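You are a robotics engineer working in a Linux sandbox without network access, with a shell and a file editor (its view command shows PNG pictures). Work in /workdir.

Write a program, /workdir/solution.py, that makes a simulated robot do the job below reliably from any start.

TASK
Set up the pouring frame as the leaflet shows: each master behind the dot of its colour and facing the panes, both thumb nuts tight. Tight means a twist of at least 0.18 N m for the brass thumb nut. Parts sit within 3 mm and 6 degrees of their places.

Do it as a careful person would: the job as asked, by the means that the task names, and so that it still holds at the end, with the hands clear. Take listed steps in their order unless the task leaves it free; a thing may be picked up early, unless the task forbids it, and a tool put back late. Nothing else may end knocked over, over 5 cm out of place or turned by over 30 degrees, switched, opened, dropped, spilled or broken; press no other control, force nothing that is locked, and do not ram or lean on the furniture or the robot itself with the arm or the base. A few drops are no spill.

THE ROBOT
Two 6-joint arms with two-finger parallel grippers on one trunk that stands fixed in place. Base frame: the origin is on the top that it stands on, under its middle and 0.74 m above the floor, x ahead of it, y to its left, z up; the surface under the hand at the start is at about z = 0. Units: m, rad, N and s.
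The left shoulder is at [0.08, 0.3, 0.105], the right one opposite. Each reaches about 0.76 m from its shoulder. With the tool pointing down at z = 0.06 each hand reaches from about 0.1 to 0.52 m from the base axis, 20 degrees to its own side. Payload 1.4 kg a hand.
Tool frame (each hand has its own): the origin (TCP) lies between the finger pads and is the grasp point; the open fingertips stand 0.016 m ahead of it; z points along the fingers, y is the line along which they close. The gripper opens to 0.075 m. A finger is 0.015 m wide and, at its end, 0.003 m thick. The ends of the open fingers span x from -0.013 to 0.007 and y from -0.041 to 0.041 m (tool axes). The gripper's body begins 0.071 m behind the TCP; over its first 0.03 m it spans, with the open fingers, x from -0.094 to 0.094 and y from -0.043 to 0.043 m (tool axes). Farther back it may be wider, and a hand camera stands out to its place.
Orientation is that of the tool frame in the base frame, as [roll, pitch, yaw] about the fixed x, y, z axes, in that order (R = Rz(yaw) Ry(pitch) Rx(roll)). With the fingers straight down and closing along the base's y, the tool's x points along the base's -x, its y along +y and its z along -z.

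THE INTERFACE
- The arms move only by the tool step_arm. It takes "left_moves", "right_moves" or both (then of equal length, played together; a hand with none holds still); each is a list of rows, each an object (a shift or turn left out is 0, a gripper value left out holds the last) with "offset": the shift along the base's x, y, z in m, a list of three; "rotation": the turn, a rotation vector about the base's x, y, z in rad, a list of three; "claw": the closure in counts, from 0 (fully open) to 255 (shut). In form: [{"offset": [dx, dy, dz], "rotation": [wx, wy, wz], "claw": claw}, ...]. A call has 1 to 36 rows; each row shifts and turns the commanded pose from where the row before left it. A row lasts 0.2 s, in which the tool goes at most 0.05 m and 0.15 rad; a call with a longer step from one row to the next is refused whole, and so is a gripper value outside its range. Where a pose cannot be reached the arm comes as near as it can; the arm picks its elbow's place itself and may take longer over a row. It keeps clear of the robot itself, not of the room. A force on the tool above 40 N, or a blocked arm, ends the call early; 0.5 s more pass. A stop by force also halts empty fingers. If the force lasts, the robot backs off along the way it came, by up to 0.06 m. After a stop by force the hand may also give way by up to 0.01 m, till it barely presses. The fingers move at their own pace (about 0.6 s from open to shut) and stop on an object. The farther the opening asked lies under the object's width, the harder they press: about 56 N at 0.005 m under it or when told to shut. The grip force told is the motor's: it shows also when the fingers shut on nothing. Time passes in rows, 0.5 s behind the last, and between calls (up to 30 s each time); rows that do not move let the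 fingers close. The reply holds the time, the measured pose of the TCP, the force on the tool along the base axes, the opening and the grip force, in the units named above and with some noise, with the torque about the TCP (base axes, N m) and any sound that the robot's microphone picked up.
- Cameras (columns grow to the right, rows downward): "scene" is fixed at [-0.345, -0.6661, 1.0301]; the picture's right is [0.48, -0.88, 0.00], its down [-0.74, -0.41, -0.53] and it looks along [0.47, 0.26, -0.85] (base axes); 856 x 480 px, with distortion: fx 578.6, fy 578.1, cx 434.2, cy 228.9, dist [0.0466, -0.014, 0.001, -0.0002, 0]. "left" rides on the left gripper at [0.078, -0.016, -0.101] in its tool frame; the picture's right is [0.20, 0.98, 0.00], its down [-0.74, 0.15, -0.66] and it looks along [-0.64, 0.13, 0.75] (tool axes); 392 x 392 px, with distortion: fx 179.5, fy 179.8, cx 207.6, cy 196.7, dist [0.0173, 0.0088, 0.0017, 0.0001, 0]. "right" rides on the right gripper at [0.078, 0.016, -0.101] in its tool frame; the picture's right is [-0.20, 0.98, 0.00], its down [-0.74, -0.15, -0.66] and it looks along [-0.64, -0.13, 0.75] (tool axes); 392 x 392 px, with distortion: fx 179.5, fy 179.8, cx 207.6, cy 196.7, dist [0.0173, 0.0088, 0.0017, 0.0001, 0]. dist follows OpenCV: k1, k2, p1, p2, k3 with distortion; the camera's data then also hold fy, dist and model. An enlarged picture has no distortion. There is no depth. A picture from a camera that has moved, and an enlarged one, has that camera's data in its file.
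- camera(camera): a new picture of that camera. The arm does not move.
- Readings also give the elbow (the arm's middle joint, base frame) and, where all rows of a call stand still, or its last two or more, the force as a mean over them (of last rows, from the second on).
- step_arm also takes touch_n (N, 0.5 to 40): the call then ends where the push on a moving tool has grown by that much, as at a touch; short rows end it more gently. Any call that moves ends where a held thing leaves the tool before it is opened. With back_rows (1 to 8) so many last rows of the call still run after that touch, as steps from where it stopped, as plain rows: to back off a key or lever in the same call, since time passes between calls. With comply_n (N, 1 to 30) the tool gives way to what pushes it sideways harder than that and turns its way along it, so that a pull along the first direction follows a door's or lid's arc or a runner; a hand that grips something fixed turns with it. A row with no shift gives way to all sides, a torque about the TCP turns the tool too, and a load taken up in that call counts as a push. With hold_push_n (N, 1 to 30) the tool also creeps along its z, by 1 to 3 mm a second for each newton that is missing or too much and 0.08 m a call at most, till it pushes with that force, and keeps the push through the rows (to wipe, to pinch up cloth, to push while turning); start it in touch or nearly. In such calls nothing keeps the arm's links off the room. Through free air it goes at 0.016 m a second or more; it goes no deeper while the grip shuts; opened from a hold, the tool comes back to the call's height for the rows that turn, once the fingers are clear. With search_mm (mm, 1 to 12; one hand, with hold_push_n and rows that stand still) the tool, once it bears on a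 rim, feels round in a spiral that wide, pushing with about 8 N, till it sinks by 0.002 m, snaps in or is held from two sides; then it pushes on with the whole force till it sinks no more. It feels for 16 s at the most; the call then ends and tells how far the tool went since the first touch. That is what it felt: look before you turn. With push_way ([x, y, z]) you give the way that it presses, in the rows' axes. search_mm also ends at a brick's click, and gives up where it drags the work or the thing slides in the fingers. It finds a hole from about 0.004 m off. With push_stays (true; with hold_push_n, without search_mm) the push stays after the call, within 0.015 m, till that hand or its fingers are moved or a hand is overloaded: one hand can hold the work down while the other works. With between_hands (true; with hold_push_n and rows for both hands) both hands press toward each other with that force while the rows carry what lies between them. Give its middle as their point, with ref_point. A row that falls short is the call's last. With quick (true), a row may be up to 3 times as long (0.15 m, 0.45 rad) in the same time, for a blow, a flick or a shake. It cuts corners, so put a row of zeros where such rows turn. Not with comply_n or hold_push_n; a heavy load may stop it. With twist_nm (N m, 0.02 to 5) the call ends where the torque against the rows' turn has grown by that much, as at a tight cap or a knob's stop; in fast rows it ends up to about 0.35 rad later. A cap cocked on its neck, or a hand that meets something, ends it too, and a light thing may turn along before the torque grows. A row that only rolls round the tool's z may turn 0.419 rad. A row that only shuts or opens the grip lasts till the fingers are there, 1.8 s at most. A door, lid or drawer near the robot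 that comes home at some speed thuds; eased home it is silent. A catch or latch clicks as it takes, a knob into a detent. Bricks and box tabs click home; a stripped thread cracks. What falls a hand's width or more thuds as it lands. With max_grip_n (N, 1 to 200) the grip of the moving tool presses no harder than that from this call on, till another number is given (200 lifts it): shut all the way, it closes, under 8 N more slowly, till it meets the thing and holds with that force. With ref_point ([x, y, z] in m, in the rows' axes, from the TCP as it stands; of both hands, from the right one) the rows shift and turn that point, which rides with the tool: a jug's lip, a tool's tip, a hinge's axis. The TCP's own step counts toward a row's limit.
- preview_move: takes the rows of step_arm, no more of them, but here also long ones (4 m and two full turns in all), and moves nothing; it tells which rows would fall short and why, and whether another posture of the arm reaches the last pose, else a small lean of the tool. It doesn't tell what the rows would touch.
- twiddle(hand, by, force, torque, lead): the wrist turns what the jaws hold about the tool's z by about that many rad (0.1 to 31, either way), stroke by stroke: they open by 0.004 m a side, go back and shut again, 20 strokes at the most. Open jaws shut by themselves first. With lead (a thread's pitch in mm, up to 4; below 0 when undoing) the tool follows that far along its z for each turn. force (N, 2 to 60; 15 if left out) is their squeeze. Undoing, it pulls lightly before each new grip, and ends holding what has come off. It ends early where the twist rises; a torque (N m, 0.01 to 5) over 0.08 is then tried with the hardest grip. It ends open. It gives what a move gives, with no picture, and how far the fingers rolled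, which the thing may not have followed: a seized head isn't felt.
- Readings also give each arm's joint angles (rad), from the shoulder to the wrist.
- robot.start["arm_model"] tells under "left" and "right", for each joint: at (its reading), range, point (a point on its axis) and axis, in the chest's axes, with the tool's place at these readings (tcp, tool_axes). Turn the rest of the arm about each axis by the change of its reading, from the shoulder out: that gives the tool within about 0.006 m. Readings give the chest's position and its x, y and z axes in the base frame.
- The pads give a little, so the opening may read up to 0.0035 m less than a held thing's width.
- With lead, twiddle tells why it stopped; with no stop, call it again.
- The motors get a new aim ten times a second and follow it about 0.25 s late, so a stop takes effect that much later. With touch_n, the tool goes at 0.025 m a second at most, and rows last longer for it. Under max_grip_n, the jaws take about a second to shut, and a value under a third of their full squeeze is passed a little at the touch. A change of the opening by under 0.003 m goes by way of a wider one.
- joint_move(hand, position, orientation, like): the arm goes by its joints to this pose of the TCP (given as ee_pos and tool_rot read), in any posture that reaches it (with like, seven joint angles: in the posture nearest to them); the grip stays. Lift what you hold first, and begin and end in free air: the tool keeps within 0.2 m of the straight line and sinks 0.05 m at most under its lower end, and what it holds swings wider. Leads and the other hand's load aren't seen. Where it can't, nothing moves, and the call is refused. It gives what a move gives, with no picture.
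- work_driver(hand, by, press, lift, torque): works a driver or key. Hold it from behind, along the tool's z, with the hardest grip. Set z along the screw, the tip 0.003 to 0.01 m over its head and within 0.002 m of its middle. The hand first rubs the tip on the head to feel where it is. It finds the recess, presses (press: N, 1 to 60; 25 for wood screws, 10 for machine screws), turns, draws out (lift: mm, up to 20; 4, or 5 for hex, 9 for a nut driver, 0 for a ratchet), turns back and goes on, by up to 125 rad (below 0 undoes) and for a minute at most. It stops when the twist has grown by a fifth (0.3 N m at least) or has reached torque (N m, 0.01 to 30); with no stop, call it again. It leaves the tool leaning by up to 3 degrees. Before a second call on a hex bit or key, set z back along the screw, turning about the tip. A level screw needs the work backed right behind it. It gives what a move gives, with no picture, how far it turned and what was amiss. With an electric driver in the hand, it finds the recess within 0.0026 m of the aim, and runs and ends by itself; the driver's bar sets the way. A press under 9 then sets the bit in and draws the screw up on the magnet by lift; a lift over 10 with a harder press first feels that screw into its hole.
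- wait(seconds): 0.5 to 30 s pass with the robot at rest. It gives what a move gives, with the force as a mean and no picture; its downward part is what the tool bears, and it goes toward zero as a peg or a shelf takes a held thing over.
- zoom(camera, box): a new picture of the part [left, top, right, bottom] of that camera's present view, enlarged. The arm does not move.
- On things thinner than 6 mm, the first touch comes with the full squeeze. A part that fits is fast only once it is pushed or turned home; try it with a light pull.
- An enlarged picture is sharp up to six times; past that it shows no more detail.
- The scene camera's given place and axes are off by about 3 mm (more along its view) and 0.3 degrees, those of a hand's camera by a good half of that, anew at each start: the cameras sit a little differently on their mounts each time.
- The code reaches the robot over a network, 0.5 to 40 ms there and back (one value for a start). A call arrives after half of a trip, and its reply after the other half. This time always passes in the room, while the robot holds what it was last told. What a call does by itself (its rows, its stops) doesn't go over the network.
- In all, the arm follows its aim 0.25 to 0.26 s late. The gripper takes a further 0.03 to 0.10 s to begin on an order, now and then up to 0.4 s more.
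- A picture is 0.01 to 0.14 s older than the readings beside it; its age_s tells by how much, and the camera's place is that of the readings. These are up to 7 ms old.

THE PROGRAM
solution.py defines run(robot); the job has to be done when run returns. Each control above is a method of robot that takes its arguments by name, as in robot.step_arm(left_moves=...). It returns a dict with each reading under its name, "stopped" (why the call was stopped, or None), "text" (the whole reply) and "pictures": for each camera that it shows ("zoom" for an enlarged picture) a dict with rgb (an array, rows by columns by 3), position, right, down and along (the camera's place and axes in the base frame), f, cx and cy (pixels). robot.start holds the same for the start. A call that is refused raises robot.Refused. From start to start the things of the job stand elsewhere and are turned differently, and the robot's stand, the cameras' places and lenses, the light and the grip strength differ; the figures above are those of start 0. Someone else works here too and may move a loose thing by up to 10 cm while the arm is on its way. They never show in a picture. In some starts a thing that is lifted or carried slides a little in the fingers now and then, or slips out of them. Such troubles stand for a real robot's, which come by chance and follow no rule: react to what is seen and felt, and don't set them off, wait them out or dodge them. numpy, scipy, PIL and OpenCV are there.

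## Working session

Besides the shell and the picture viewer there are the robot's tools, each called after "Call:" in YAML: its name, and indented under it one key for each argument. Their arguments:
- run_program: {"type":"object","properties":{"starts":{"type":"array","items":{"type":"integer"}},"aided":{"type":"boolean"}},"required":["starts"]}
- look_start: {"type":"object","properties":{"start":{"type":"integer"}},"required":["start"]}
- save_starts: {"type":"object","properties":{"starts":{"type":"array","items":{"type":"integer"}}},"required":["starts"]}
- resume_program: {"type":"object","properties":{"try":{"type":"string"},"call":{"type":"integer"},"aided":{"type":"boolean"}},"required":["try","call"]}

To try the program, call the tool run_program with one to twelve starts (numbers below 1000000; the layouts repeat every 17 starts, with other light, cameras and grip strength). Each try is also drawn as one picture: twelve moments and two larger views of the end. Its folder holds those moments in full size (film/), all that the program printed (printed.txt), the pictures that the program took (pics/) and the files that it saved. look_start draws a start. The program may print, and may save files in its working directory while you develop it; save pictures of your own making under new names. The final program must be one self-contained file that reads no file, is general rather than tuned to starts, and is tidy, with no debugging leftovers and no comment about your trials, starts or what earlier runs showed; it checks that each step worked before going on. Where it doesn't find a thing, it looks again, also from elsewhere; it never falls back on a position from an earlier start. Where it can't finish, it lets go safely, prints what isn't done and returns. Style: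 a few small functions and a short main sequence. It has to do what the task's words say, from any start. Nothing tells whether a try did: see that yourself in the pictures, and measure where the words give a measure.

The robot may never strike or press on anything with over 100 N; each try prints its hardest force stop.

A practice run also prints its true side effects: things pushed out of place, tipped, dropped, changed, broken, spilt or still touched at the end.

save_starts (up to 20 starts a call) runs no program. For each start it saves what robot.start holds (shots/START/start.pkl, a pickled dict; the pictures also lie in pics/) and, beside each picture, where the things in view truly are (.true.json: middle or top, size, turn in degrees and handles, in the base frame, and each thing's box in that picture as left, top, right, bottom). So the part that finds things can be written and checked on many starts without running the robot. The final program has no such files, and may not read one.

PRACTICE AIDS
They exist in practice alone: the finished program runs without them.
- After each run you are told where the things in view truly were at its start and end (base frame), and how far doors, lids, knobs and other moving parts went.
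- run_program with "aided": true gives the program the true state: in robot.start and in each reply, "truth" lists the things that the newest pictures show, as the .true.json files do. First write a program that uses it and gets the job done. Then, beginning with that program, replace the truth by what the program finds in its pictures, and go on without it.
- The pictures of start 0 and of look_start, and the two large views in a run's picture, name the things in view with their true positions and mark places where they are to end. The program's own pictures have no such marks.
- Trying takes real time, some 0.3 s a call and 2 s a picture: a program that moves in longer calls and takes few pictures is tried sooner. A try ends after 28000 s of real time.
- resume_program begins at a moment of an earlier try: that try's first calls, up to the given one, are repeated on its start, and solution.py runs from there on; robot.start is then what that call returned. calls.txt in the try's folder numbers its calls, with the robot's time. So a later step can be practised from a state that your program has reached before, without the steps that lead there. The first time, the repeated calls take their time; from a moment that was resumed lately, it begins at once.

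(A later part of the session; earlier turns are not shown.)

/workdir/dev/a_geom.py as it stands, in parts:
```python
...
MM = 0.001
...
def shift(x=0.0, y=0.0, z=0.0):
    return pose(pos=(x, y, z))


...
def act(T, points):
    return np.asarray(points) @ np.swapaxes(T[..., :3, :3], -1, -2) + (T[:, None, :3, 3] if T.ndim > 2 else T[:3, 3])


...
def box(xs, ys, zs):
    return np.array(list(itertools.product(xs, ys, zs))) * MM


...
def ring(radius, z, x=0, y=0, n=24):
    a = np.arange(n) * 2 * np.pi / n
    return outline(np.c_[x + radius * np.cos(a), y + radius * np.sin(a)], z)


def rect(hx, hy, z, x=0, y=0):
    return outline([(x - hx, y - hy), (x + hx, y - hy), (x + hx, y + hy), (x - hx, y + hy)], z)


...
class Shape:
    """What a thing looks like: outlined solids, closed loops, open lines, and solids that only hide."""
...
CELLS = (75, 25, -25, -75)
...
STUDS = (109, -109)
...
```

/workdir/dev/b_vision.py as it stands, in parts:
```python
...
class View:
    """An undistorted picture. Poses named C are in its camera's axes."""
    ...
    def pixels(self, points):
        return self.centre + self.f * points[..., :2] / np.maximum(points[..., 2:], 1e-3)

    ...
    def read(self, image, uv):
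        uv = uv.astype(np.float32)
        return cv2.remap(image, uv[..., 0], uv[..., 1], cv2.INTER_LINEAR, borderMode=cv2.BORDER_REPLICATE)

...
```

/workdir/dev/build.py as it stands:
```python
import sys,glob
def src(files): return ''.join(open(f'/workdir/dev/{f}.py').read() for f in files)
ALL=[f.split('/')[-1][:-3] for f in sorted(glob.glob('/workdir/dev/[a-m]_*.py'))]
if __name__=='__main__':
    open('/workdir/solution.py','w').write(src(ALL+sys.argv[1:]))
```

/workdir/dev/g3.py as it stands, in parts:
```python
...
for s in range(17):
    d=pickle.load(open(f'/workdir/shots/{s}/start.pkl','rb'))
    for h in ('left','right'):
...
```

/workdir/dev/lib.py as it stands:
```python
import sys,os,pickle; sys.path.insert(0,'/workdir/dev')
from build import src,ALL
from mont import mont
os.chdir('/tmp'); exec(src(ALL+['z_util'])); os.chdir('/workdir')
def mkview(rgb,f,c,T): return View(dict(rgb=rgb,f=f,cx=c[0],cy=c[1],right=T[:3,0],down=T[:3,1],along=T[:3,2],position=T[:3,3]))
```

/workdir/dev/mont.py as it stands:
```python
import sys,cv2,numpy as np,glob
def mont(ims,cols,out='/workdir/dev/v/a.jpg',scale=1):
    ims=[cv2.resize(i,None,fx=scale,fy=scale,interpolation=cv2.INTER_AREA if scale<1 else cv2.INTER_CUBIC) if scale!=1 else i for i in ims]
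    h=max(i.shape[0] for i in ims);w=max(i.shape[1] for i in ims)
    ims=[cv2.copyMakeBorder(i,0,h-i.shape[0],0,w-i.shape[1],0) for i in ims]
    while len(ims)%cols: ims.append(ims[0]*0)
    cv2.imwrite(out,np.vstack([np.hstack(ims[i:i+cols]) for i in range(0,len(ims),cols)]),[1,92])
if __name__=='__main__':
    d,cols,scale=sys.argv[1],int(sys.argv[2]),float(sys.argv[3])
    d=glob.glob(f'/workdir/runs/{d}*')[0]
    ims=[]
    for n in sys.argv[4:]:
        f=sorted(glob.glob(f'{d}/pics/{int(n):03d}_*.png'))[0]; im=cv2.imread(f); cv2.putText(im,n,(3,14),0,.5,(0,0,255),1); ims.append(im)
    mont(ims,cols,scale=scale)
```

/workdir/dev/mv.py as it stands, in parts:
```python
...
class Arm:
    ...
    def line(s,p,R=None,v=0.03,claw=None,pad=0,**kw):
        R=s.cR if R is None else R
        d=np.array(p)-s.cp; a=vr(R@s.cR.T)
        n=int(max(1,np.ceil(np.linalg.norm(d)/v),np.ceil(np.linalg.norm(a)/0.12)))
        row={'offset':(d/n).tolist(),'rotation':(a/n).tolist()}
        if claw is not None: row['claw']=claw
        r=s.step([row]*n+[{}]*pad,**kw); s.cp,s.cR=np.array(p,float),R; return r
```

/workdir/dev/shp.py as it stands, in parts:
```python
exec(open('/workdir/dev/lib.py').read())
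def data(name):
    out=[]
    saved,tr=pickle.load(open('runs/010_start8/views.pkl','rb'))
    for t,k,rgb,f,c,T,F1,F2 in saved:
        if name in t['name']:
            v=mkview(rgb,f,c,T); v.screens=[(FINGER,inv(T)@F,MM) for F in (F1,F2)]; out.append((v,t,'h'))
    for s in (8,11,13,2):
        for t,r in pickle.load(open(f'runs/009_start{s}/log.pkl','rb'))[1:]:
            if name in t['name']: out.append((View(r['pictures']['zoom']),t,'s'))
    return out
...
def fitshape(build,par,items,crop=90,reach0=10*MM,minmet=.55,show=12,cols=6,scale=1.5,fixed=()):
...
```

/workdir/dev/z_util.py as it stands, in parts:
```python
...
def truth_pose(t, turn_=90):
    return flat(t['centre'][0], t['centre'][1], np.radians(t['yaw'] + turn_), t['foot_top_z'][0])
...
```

View /workdir/dev/v/a.jpg

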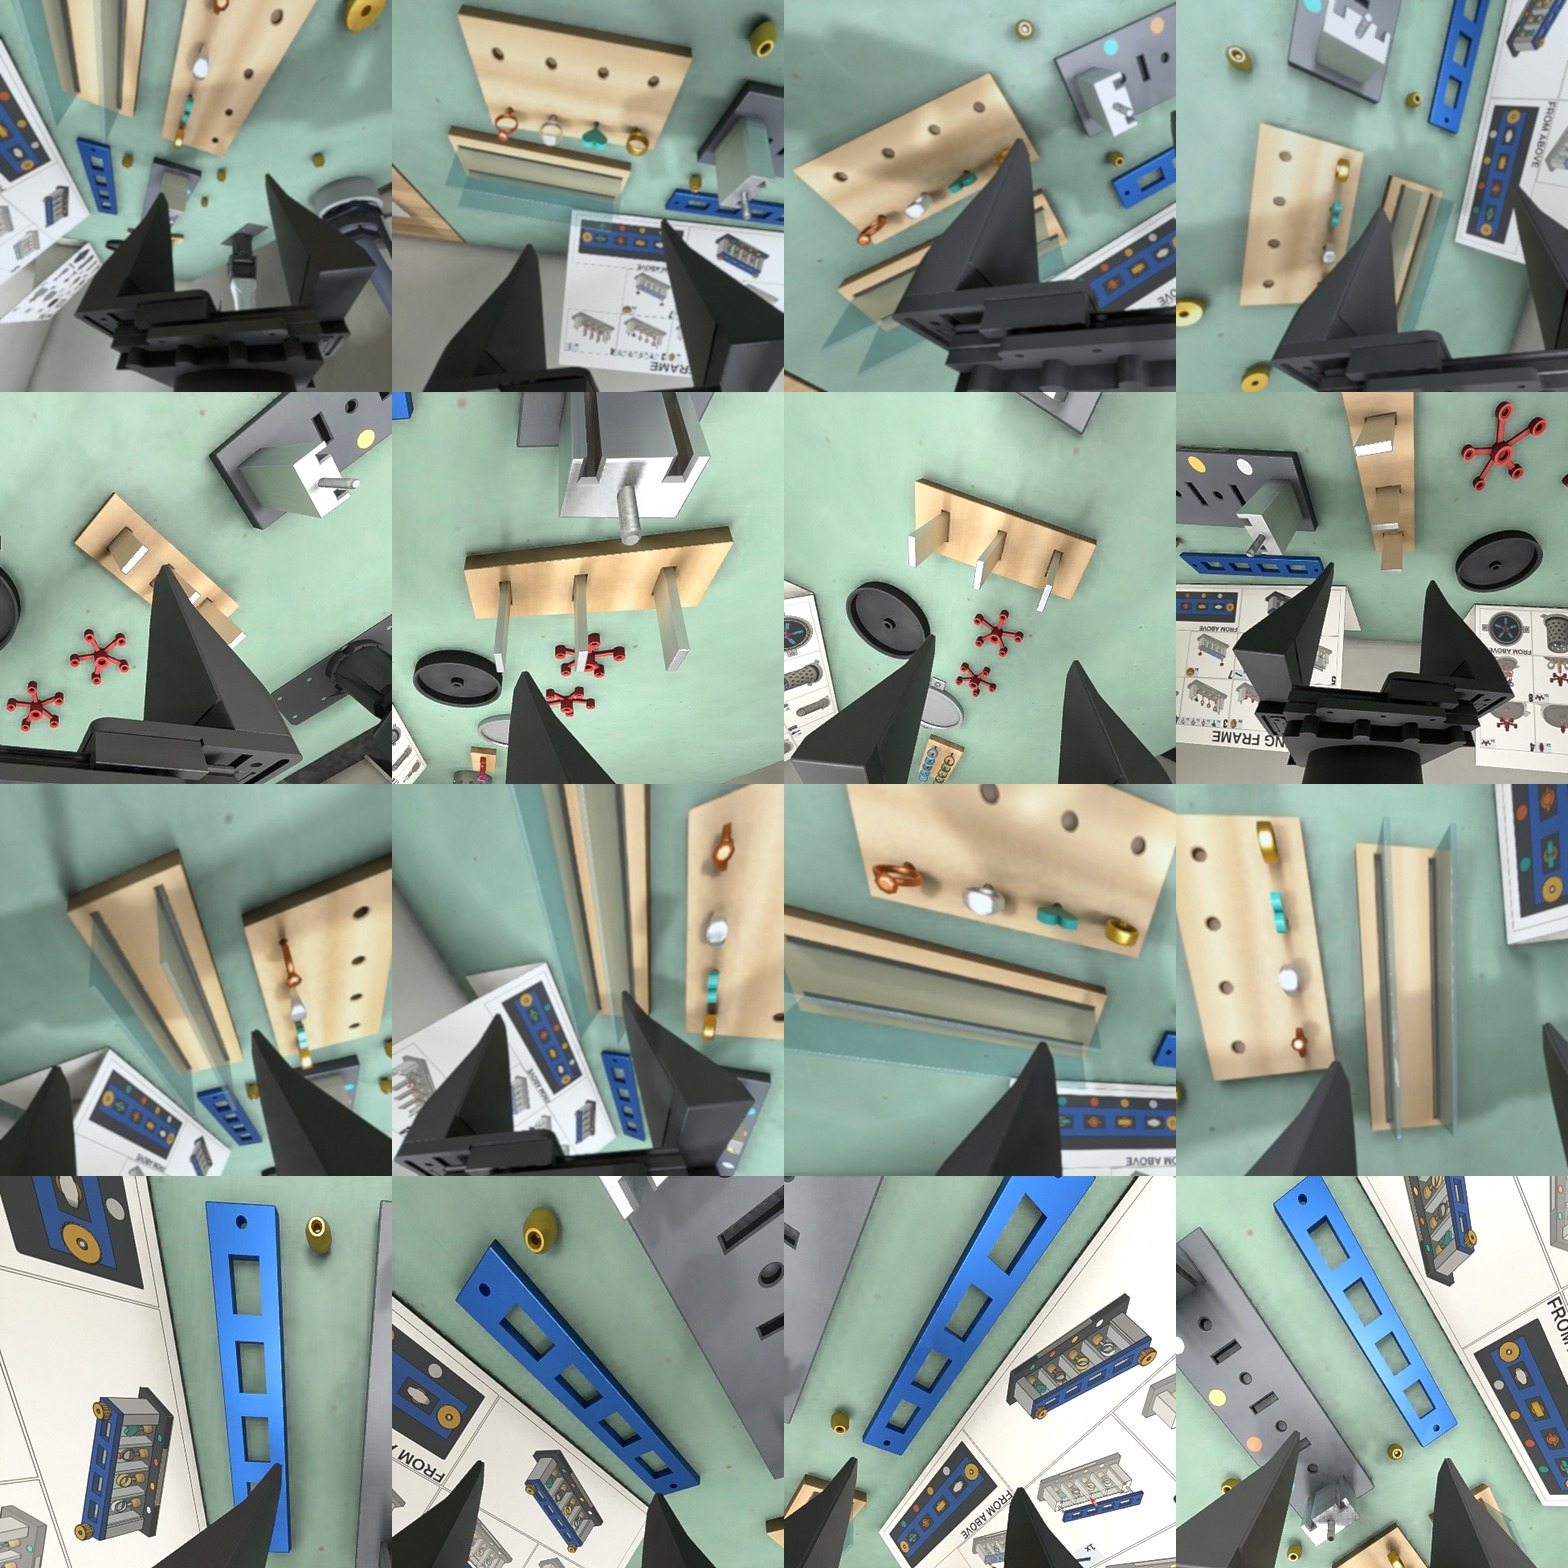

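```bash
cd /workdir; cat > dev/s3.py <<'E'
exec(open('/workdir/dev/shp.py').read())
def onb(t,dx,dy,turn_=90): G=truth_pose(t,turn_); G[2,3]=0; return G@shift(dx*MM,dy*MM)
def mboard(hx,hy,xf,rf,xb,rb,ro): return Shape([box((-hx,hx),(-hy,hy),(0,14))],[ring(r,14,x,y) for y in (66,22,-22,-66) for x,r in ((-xf,rf),(xb,rb))])
I=[(v,onb(t,-24,-22),k) for v,t,k in data('mboard')+[d for d in data('teal') if d[2]=='s']]
ims=fitshape(mboard,dict(hx=46,hy=90,xf=24,rf=5,xb=24,rb=3,ro=5),I,0,show=4,minmet=.35,scale=1,fixed=['ro'])
def dboard(hx,hy,h,sx,sy,t,w,top): return Shape([box((-hx,hx),(-hy,hy),(0,h))]+[box((x-t,x+t),(-w,w),(h,top)) for x in (-55,0,55)],[rect(sx,sy,h,x) for x in (-55,0,55)])
D=data('aluminium divider'); I=[(v,onb(t,0,0,0),k) for v,t,k in D if k=='h']; S=[d for d in D if d[2]=='s']
for i in range(0,len(S),3): v,t,k=sorted(S[i:i+3],key=lambda d:d[1]['centre'][0])[1]; I.append((v,onb(t,0,0,0),k))
ims+=fitshape(dboard,dict(hx=77,hy=25,h=16,sx=4.4,sy=13.4,t=3,w=12,top=84),I,0,show=4,minmet=.35,scale=1)
def pboard(hx,hy,h,sx,sy): return Shape([box((-hx,hx),(-hy,hy),(0,h))],[rect(sx,sy,h,x) for x in (-21,21)])
D=data('clear pane'); I=[(v,onb(t,21,0),k) for v,t,k in D if k=='h']+[(v,onb(t,21,0),k) for v,t,k in [d for d in D if d[2]=='s'][::2]]
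ims+=fitshape(pboard,dict(hx=35,hy=113,h=17,sx=3.4,sy=104.4),I,0,show=4,minmet=.3,scale=1)
def plate(hx,hy,r,wx,wy,h): return Shape([box((-hx,hx),(-hy,hy),(0,h))],[rect(wx,wy,10,0,y) for y in CELLS]+[ring(r,10,0,y) for y in STUDS])
I=[(v,onb(t,0,0),k) for v,t,k in data('top plate')]
ims+=fitshape(plate,dict(hx=22,hy=119,r=3.5,wx=9,wy=16,h=9.7),I,0,show=4,minmet=.35,scale=1)
mont([cv2.resize(i,(392,392)) if i.shape[0]<400 else i[:392,:392] for i in ims],4)
E
time python3 dev/s3.py
```

```text
{'hx': (45.91, 0.03), 'hy': (90.03, 0.07), 'xf': (24.28, 0.08), 'rf': (4.63, 0.06), 'xb': (24.34, 0.08), 'rb': (3.21, 0.05)} 7
[0.92, 0.94, 0.96, 0.96, 0.9, 0.42, 0.39]
{'hx': (77.45, 0.1), 'hy': (26.56, 0.05), 'h': (14.88, 0.06), 'sx': (3.86, 0.06), 'sy': (12.85, 0.12), 't': (2.77, 0.02), 'w': (11.75, 0.03), 'top': (84.1, 0.15)} 8
[0.69, 0.75, 0.74, 0.73, 0.7, 0.61, 0.62, 0.7]
{'hx': (36.78, 0.03), 'hy': (113.12, 0.12), 'h': (14.93, 0.06), 'sx': (2.62, 0.02), 'sy': (106.51, 0.16)} 7
[0.92, 1.0, 0.86, 0.67, 0.98, 0.97, 0.94]
{'hx': (21.67, 0.03), 'hy': (118.71, 0.07), 'r': (3.44, 0.07), 'wx': (9.97, 0.03), 'wy': (16.95, 0.04), 'h': (9.71, 0.04)} 8
[1.0, 1.0, 1.0, 1.0, 0.44, 0.98, 1.0, 1.0]
real	0m23.283s
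user	0m22.526s
sys	0m0.984s
```

View /workdir/dev/v/a.jpg

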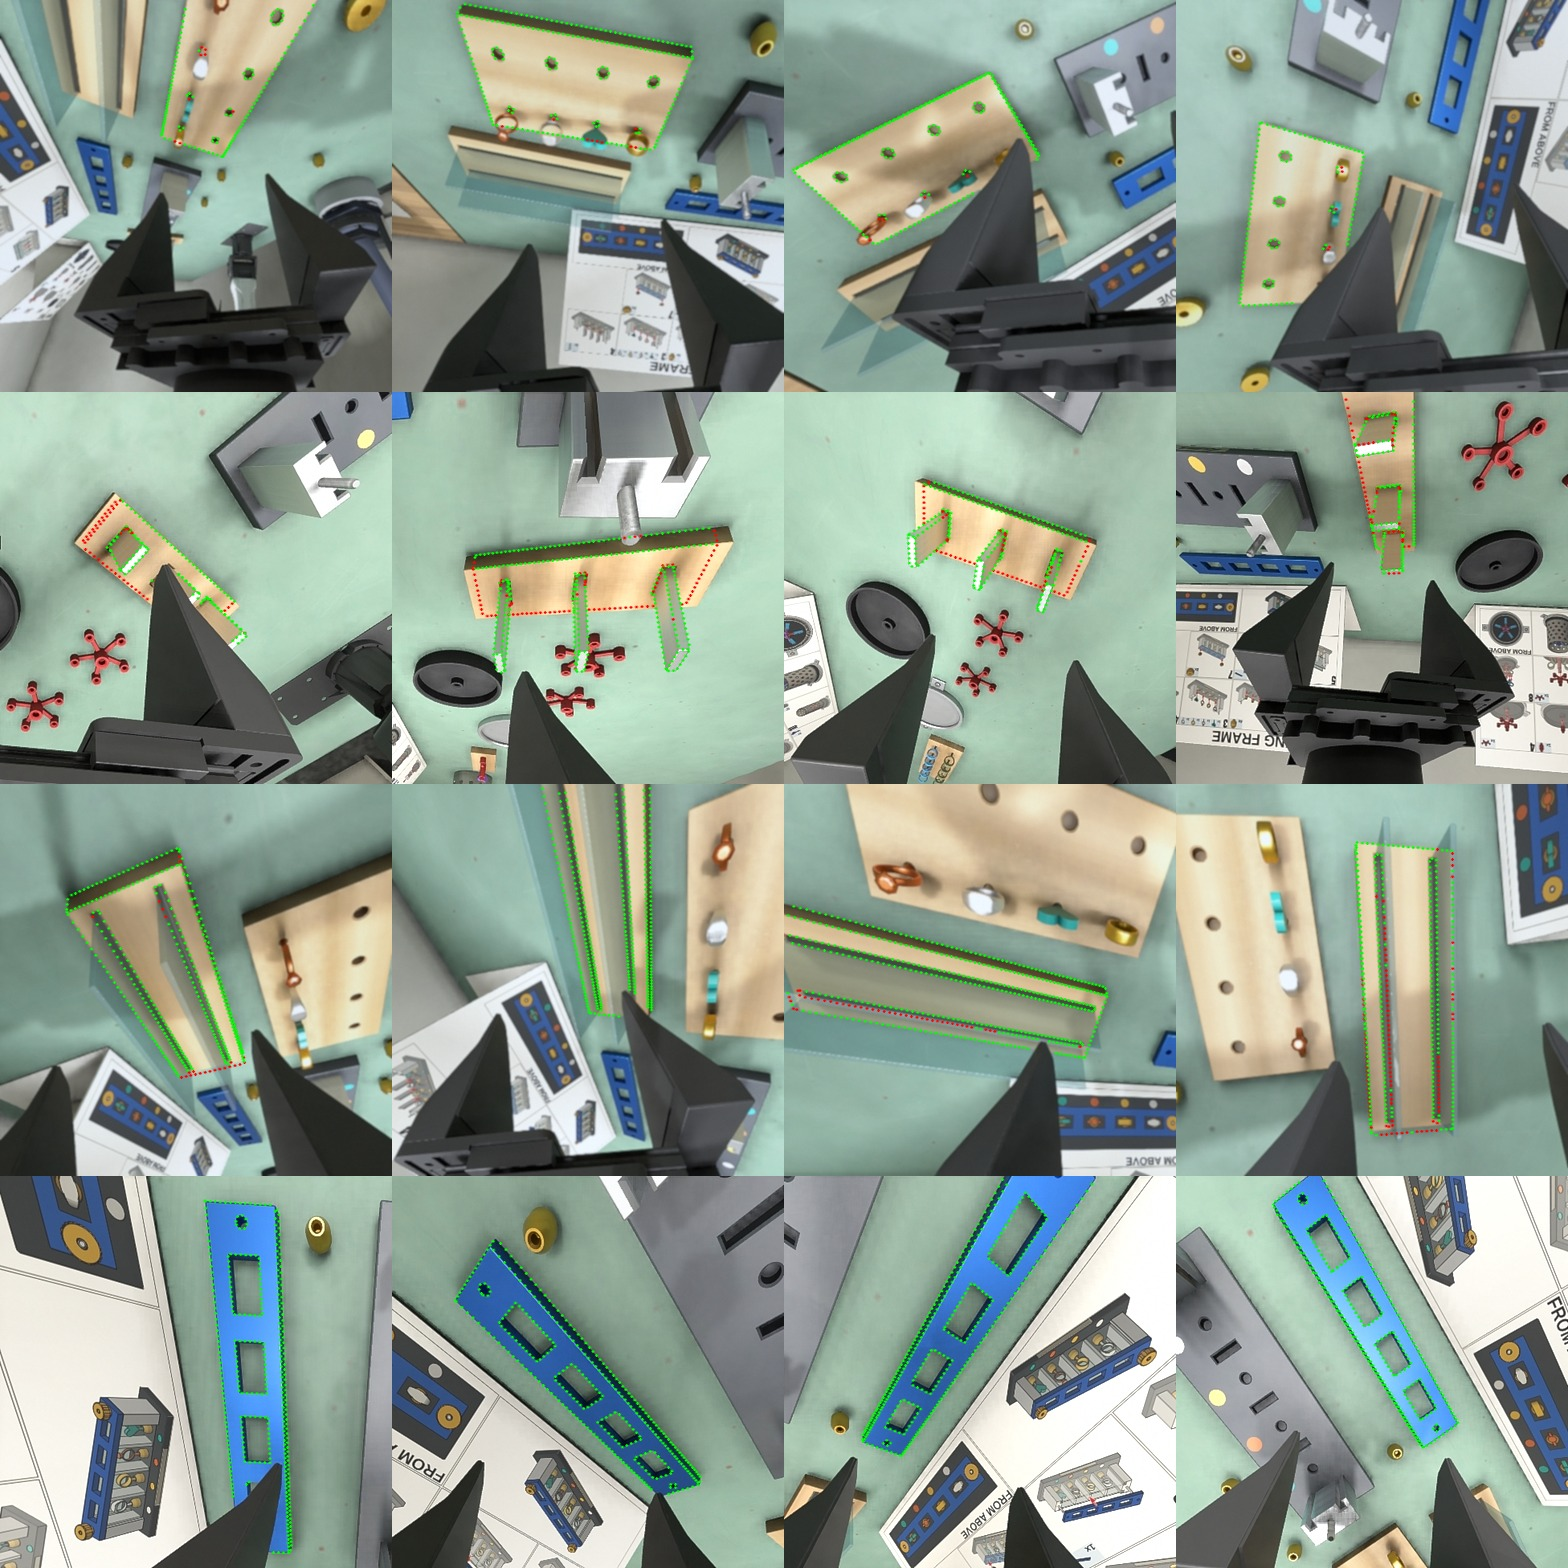

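```bash
cd /workdir; cat > dev/s4.py <<'E'
src_=open('/workdir/dev/s3.py').read().split('\n')
exec('\n'.join(l for l in src_ if not l.startswith(('ims','mont','I=[(v,onb(t,-24','D=','for i','I=['))))
D=data('aluminium divider'); I=[(v,onb(t,0,0,0),k) for v,t,k in D if k=='h']; S=[d for d in D if d[2]=='s']
for i in range(0,len(S),3): v,t,k=sorted(S[i:i+3],key=lambda d:d[1]['centre'][0])[1]; I.append((v,onb(t,0,0,0),k))
ims=fitshape(dboard,dict(hx=80.5,hy=29.5,h=16,sx=3.9,sy=12.9,t=2.8,w=11.8,top=84),I,0,show=8,minmet=.35,scale=1)[4:]
def pboard(hx,hy,h,sx,sy,t,w,top): return Shape([box((-hx,hx),(-hy,hy),(0,h))],[rect(sx,sy,h,x) for x in (-21,21)]+[rect(t,w,top,x) for x in (-21,21)])
D=data('clear pane'); I=[(v,onb(t,21,0),k) for v,t,k in D if k=='h']+[(v,onb(t,21,0),k) for v,t,k in [d for d in D if d[2]=='s'][::2]]
ims+=fitshape(pboard,dict(hx=36.8,hy=112,h=15,sx=2.6,sy=104,t=2,w=103,top=75),I,0,show=8,minmet=.3,scale=1)[4:]
mont(ims,3,scale=.75)
E
time python3 dev/s4.py
```

```text
{'hx': (81.25, 0.12), 'hy': (28.53, 0.04), 'h': (16.28, 0.08), 'sx': (4.03, 0.05), 'sy': (13.04, 0.08), 't': (2.73, 0.02), 'w': (11.78, 0.03), 'top': (83.91, 0.15)} 8
[0.69, 0.74, 0.77, 0.71, 0.74, 0.59, 0.64, 0.77]
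{'hx': (36.84, 0.02), 'hy': (110.89, 0.08), 'h': (14.86, 0.05), 'sx': (2.61, 0.02), 'sy': (104.29, 0.11), 't': (2.0, 0.01), 'w': (102.92, 0.15), 'top': (74.12, 0.12)} 7
[0.95, 0.96, 0.91, 0.77, 1.0, 0.98, 0.97]
real	0m10.263s
user	0m9.989s
sys	0m0.500s
```

View /workdir/dev/v/a.jpg

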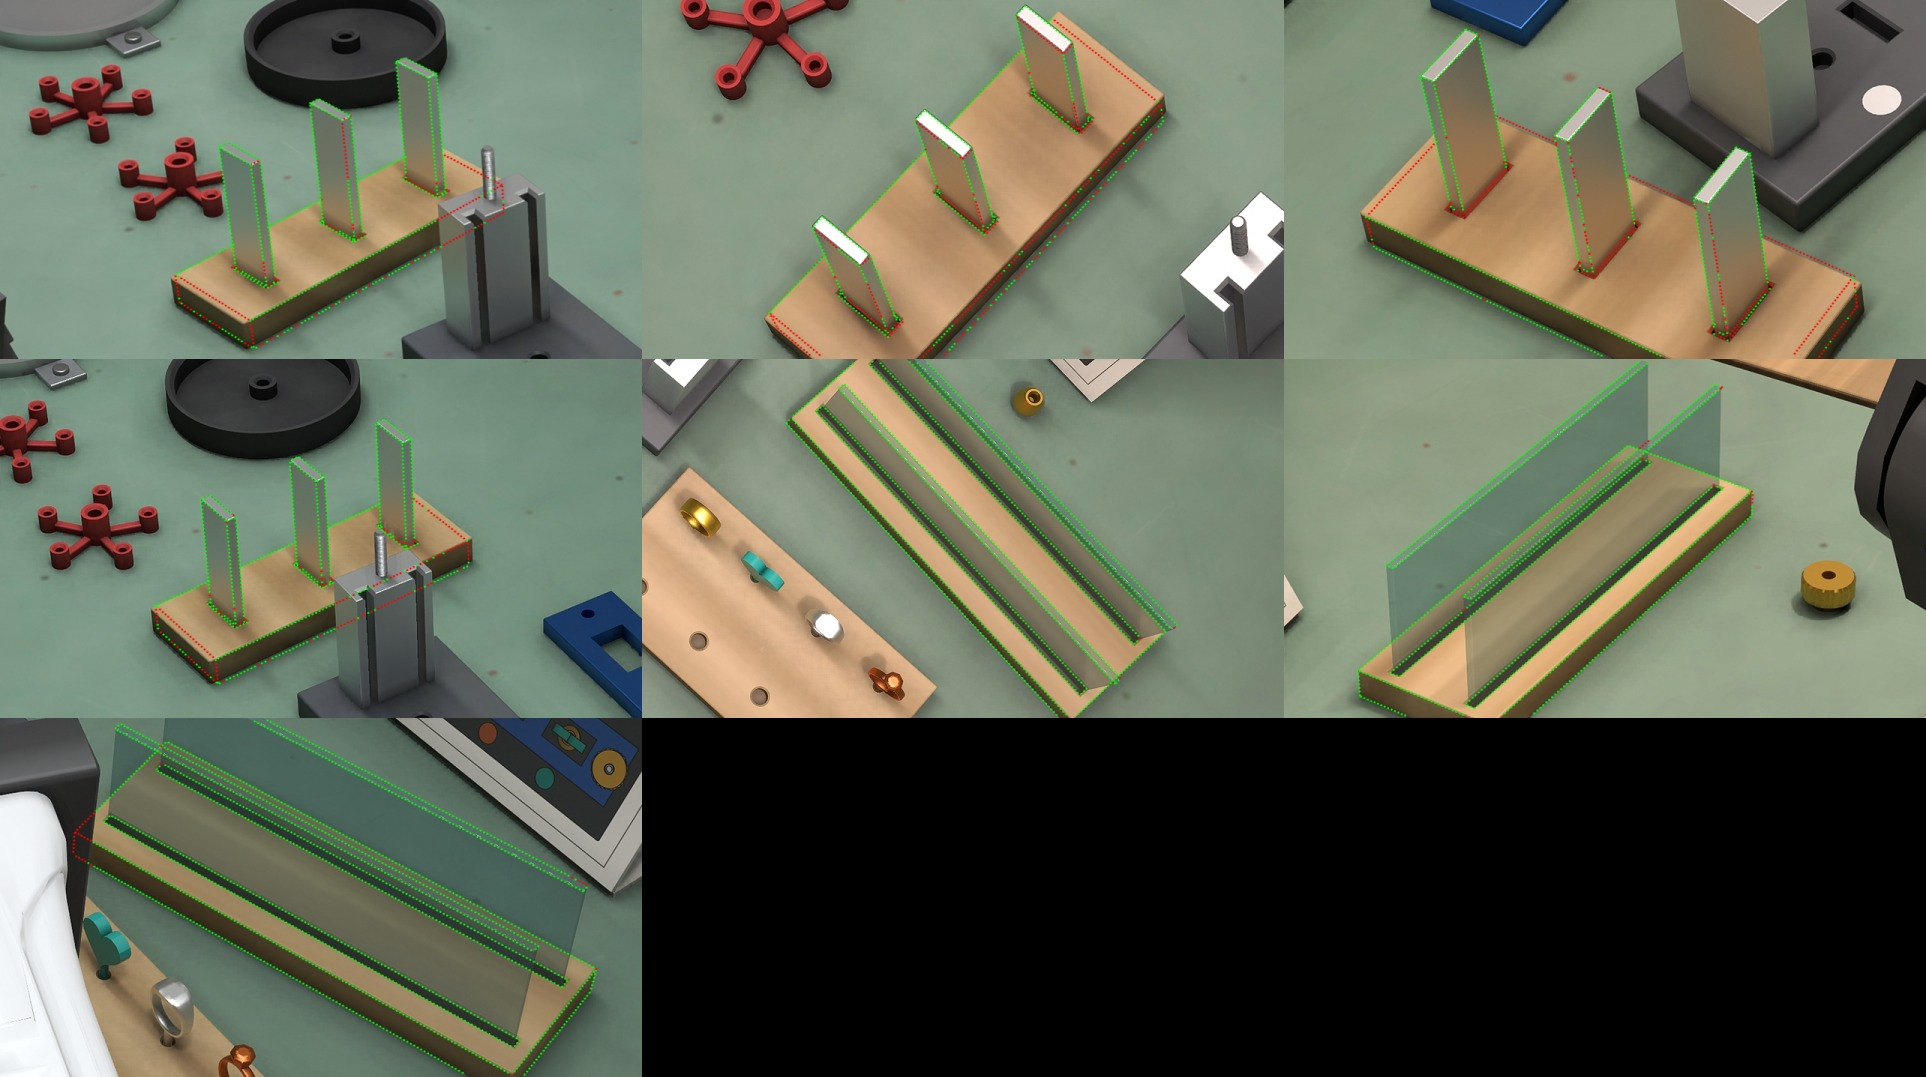

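```bash
cd /workdir; sed -i 's/hx=80.5,hy=29.5/hx=84.8,hy=27.5/; /pboard/d; /clear pane/d' dev/s4.py; python3 dev/s4.py; python3 - <<'E'
exec(open('/workdir/dev/lib.py').read())
import json
# leaflet foot: rectified start pictures
ims=[]
for s in range(17):
    d=pickle.load(open(f'shots/{s}/start.pkl','rb')); c=d['pictures']['scene']; v=View(c)
    tr=json.load(open(f'shots/{s}/pics/000_scene.true.json'))['things']; fy=[t for t in tr if 'frame' in t['name']][0]['centre'][1]
    X,Y=np.meshgrid(np.arange(.66,.3,-.002),np.arange(fy+.3,fy-.55,-.002),indexing='ij'); uv=v.pixels(act(inv(v.T),np.dstack([X,Y,0*X]).reshape(-1,3))).reshape(*X.shape,2)
    im=np.ascontiguousarray(v.read(v.rgb,uv)[:,:,::-1])
    for x in (.45,.5,.55): cv2.line(im,(0,int((.66-x)/.002)),(999,int((.66-x)/.002)),(0,0,255) if x==.5 else (255,0,0),1)
    cv2.putText(im,str(s),(3,14),0,.5,(0,0,255),2); ims.append(im)
mont(ims,4)
E
```

```text
{'hx': (84.88, 0.04), 'hy': (27.84, 0.02), 'h': (14.9, 0.05), 'sx': (4.15, 0.04), 'sy': (13.03, 0.06), 't': (2.73, 0.02), 'w': (11.78, 0.02), 'top': (83.08, 0.13)} 8
[0.97, 0.94, 0.93, 0.88, 0.84, 0.84, 0.81, 0.87]
```

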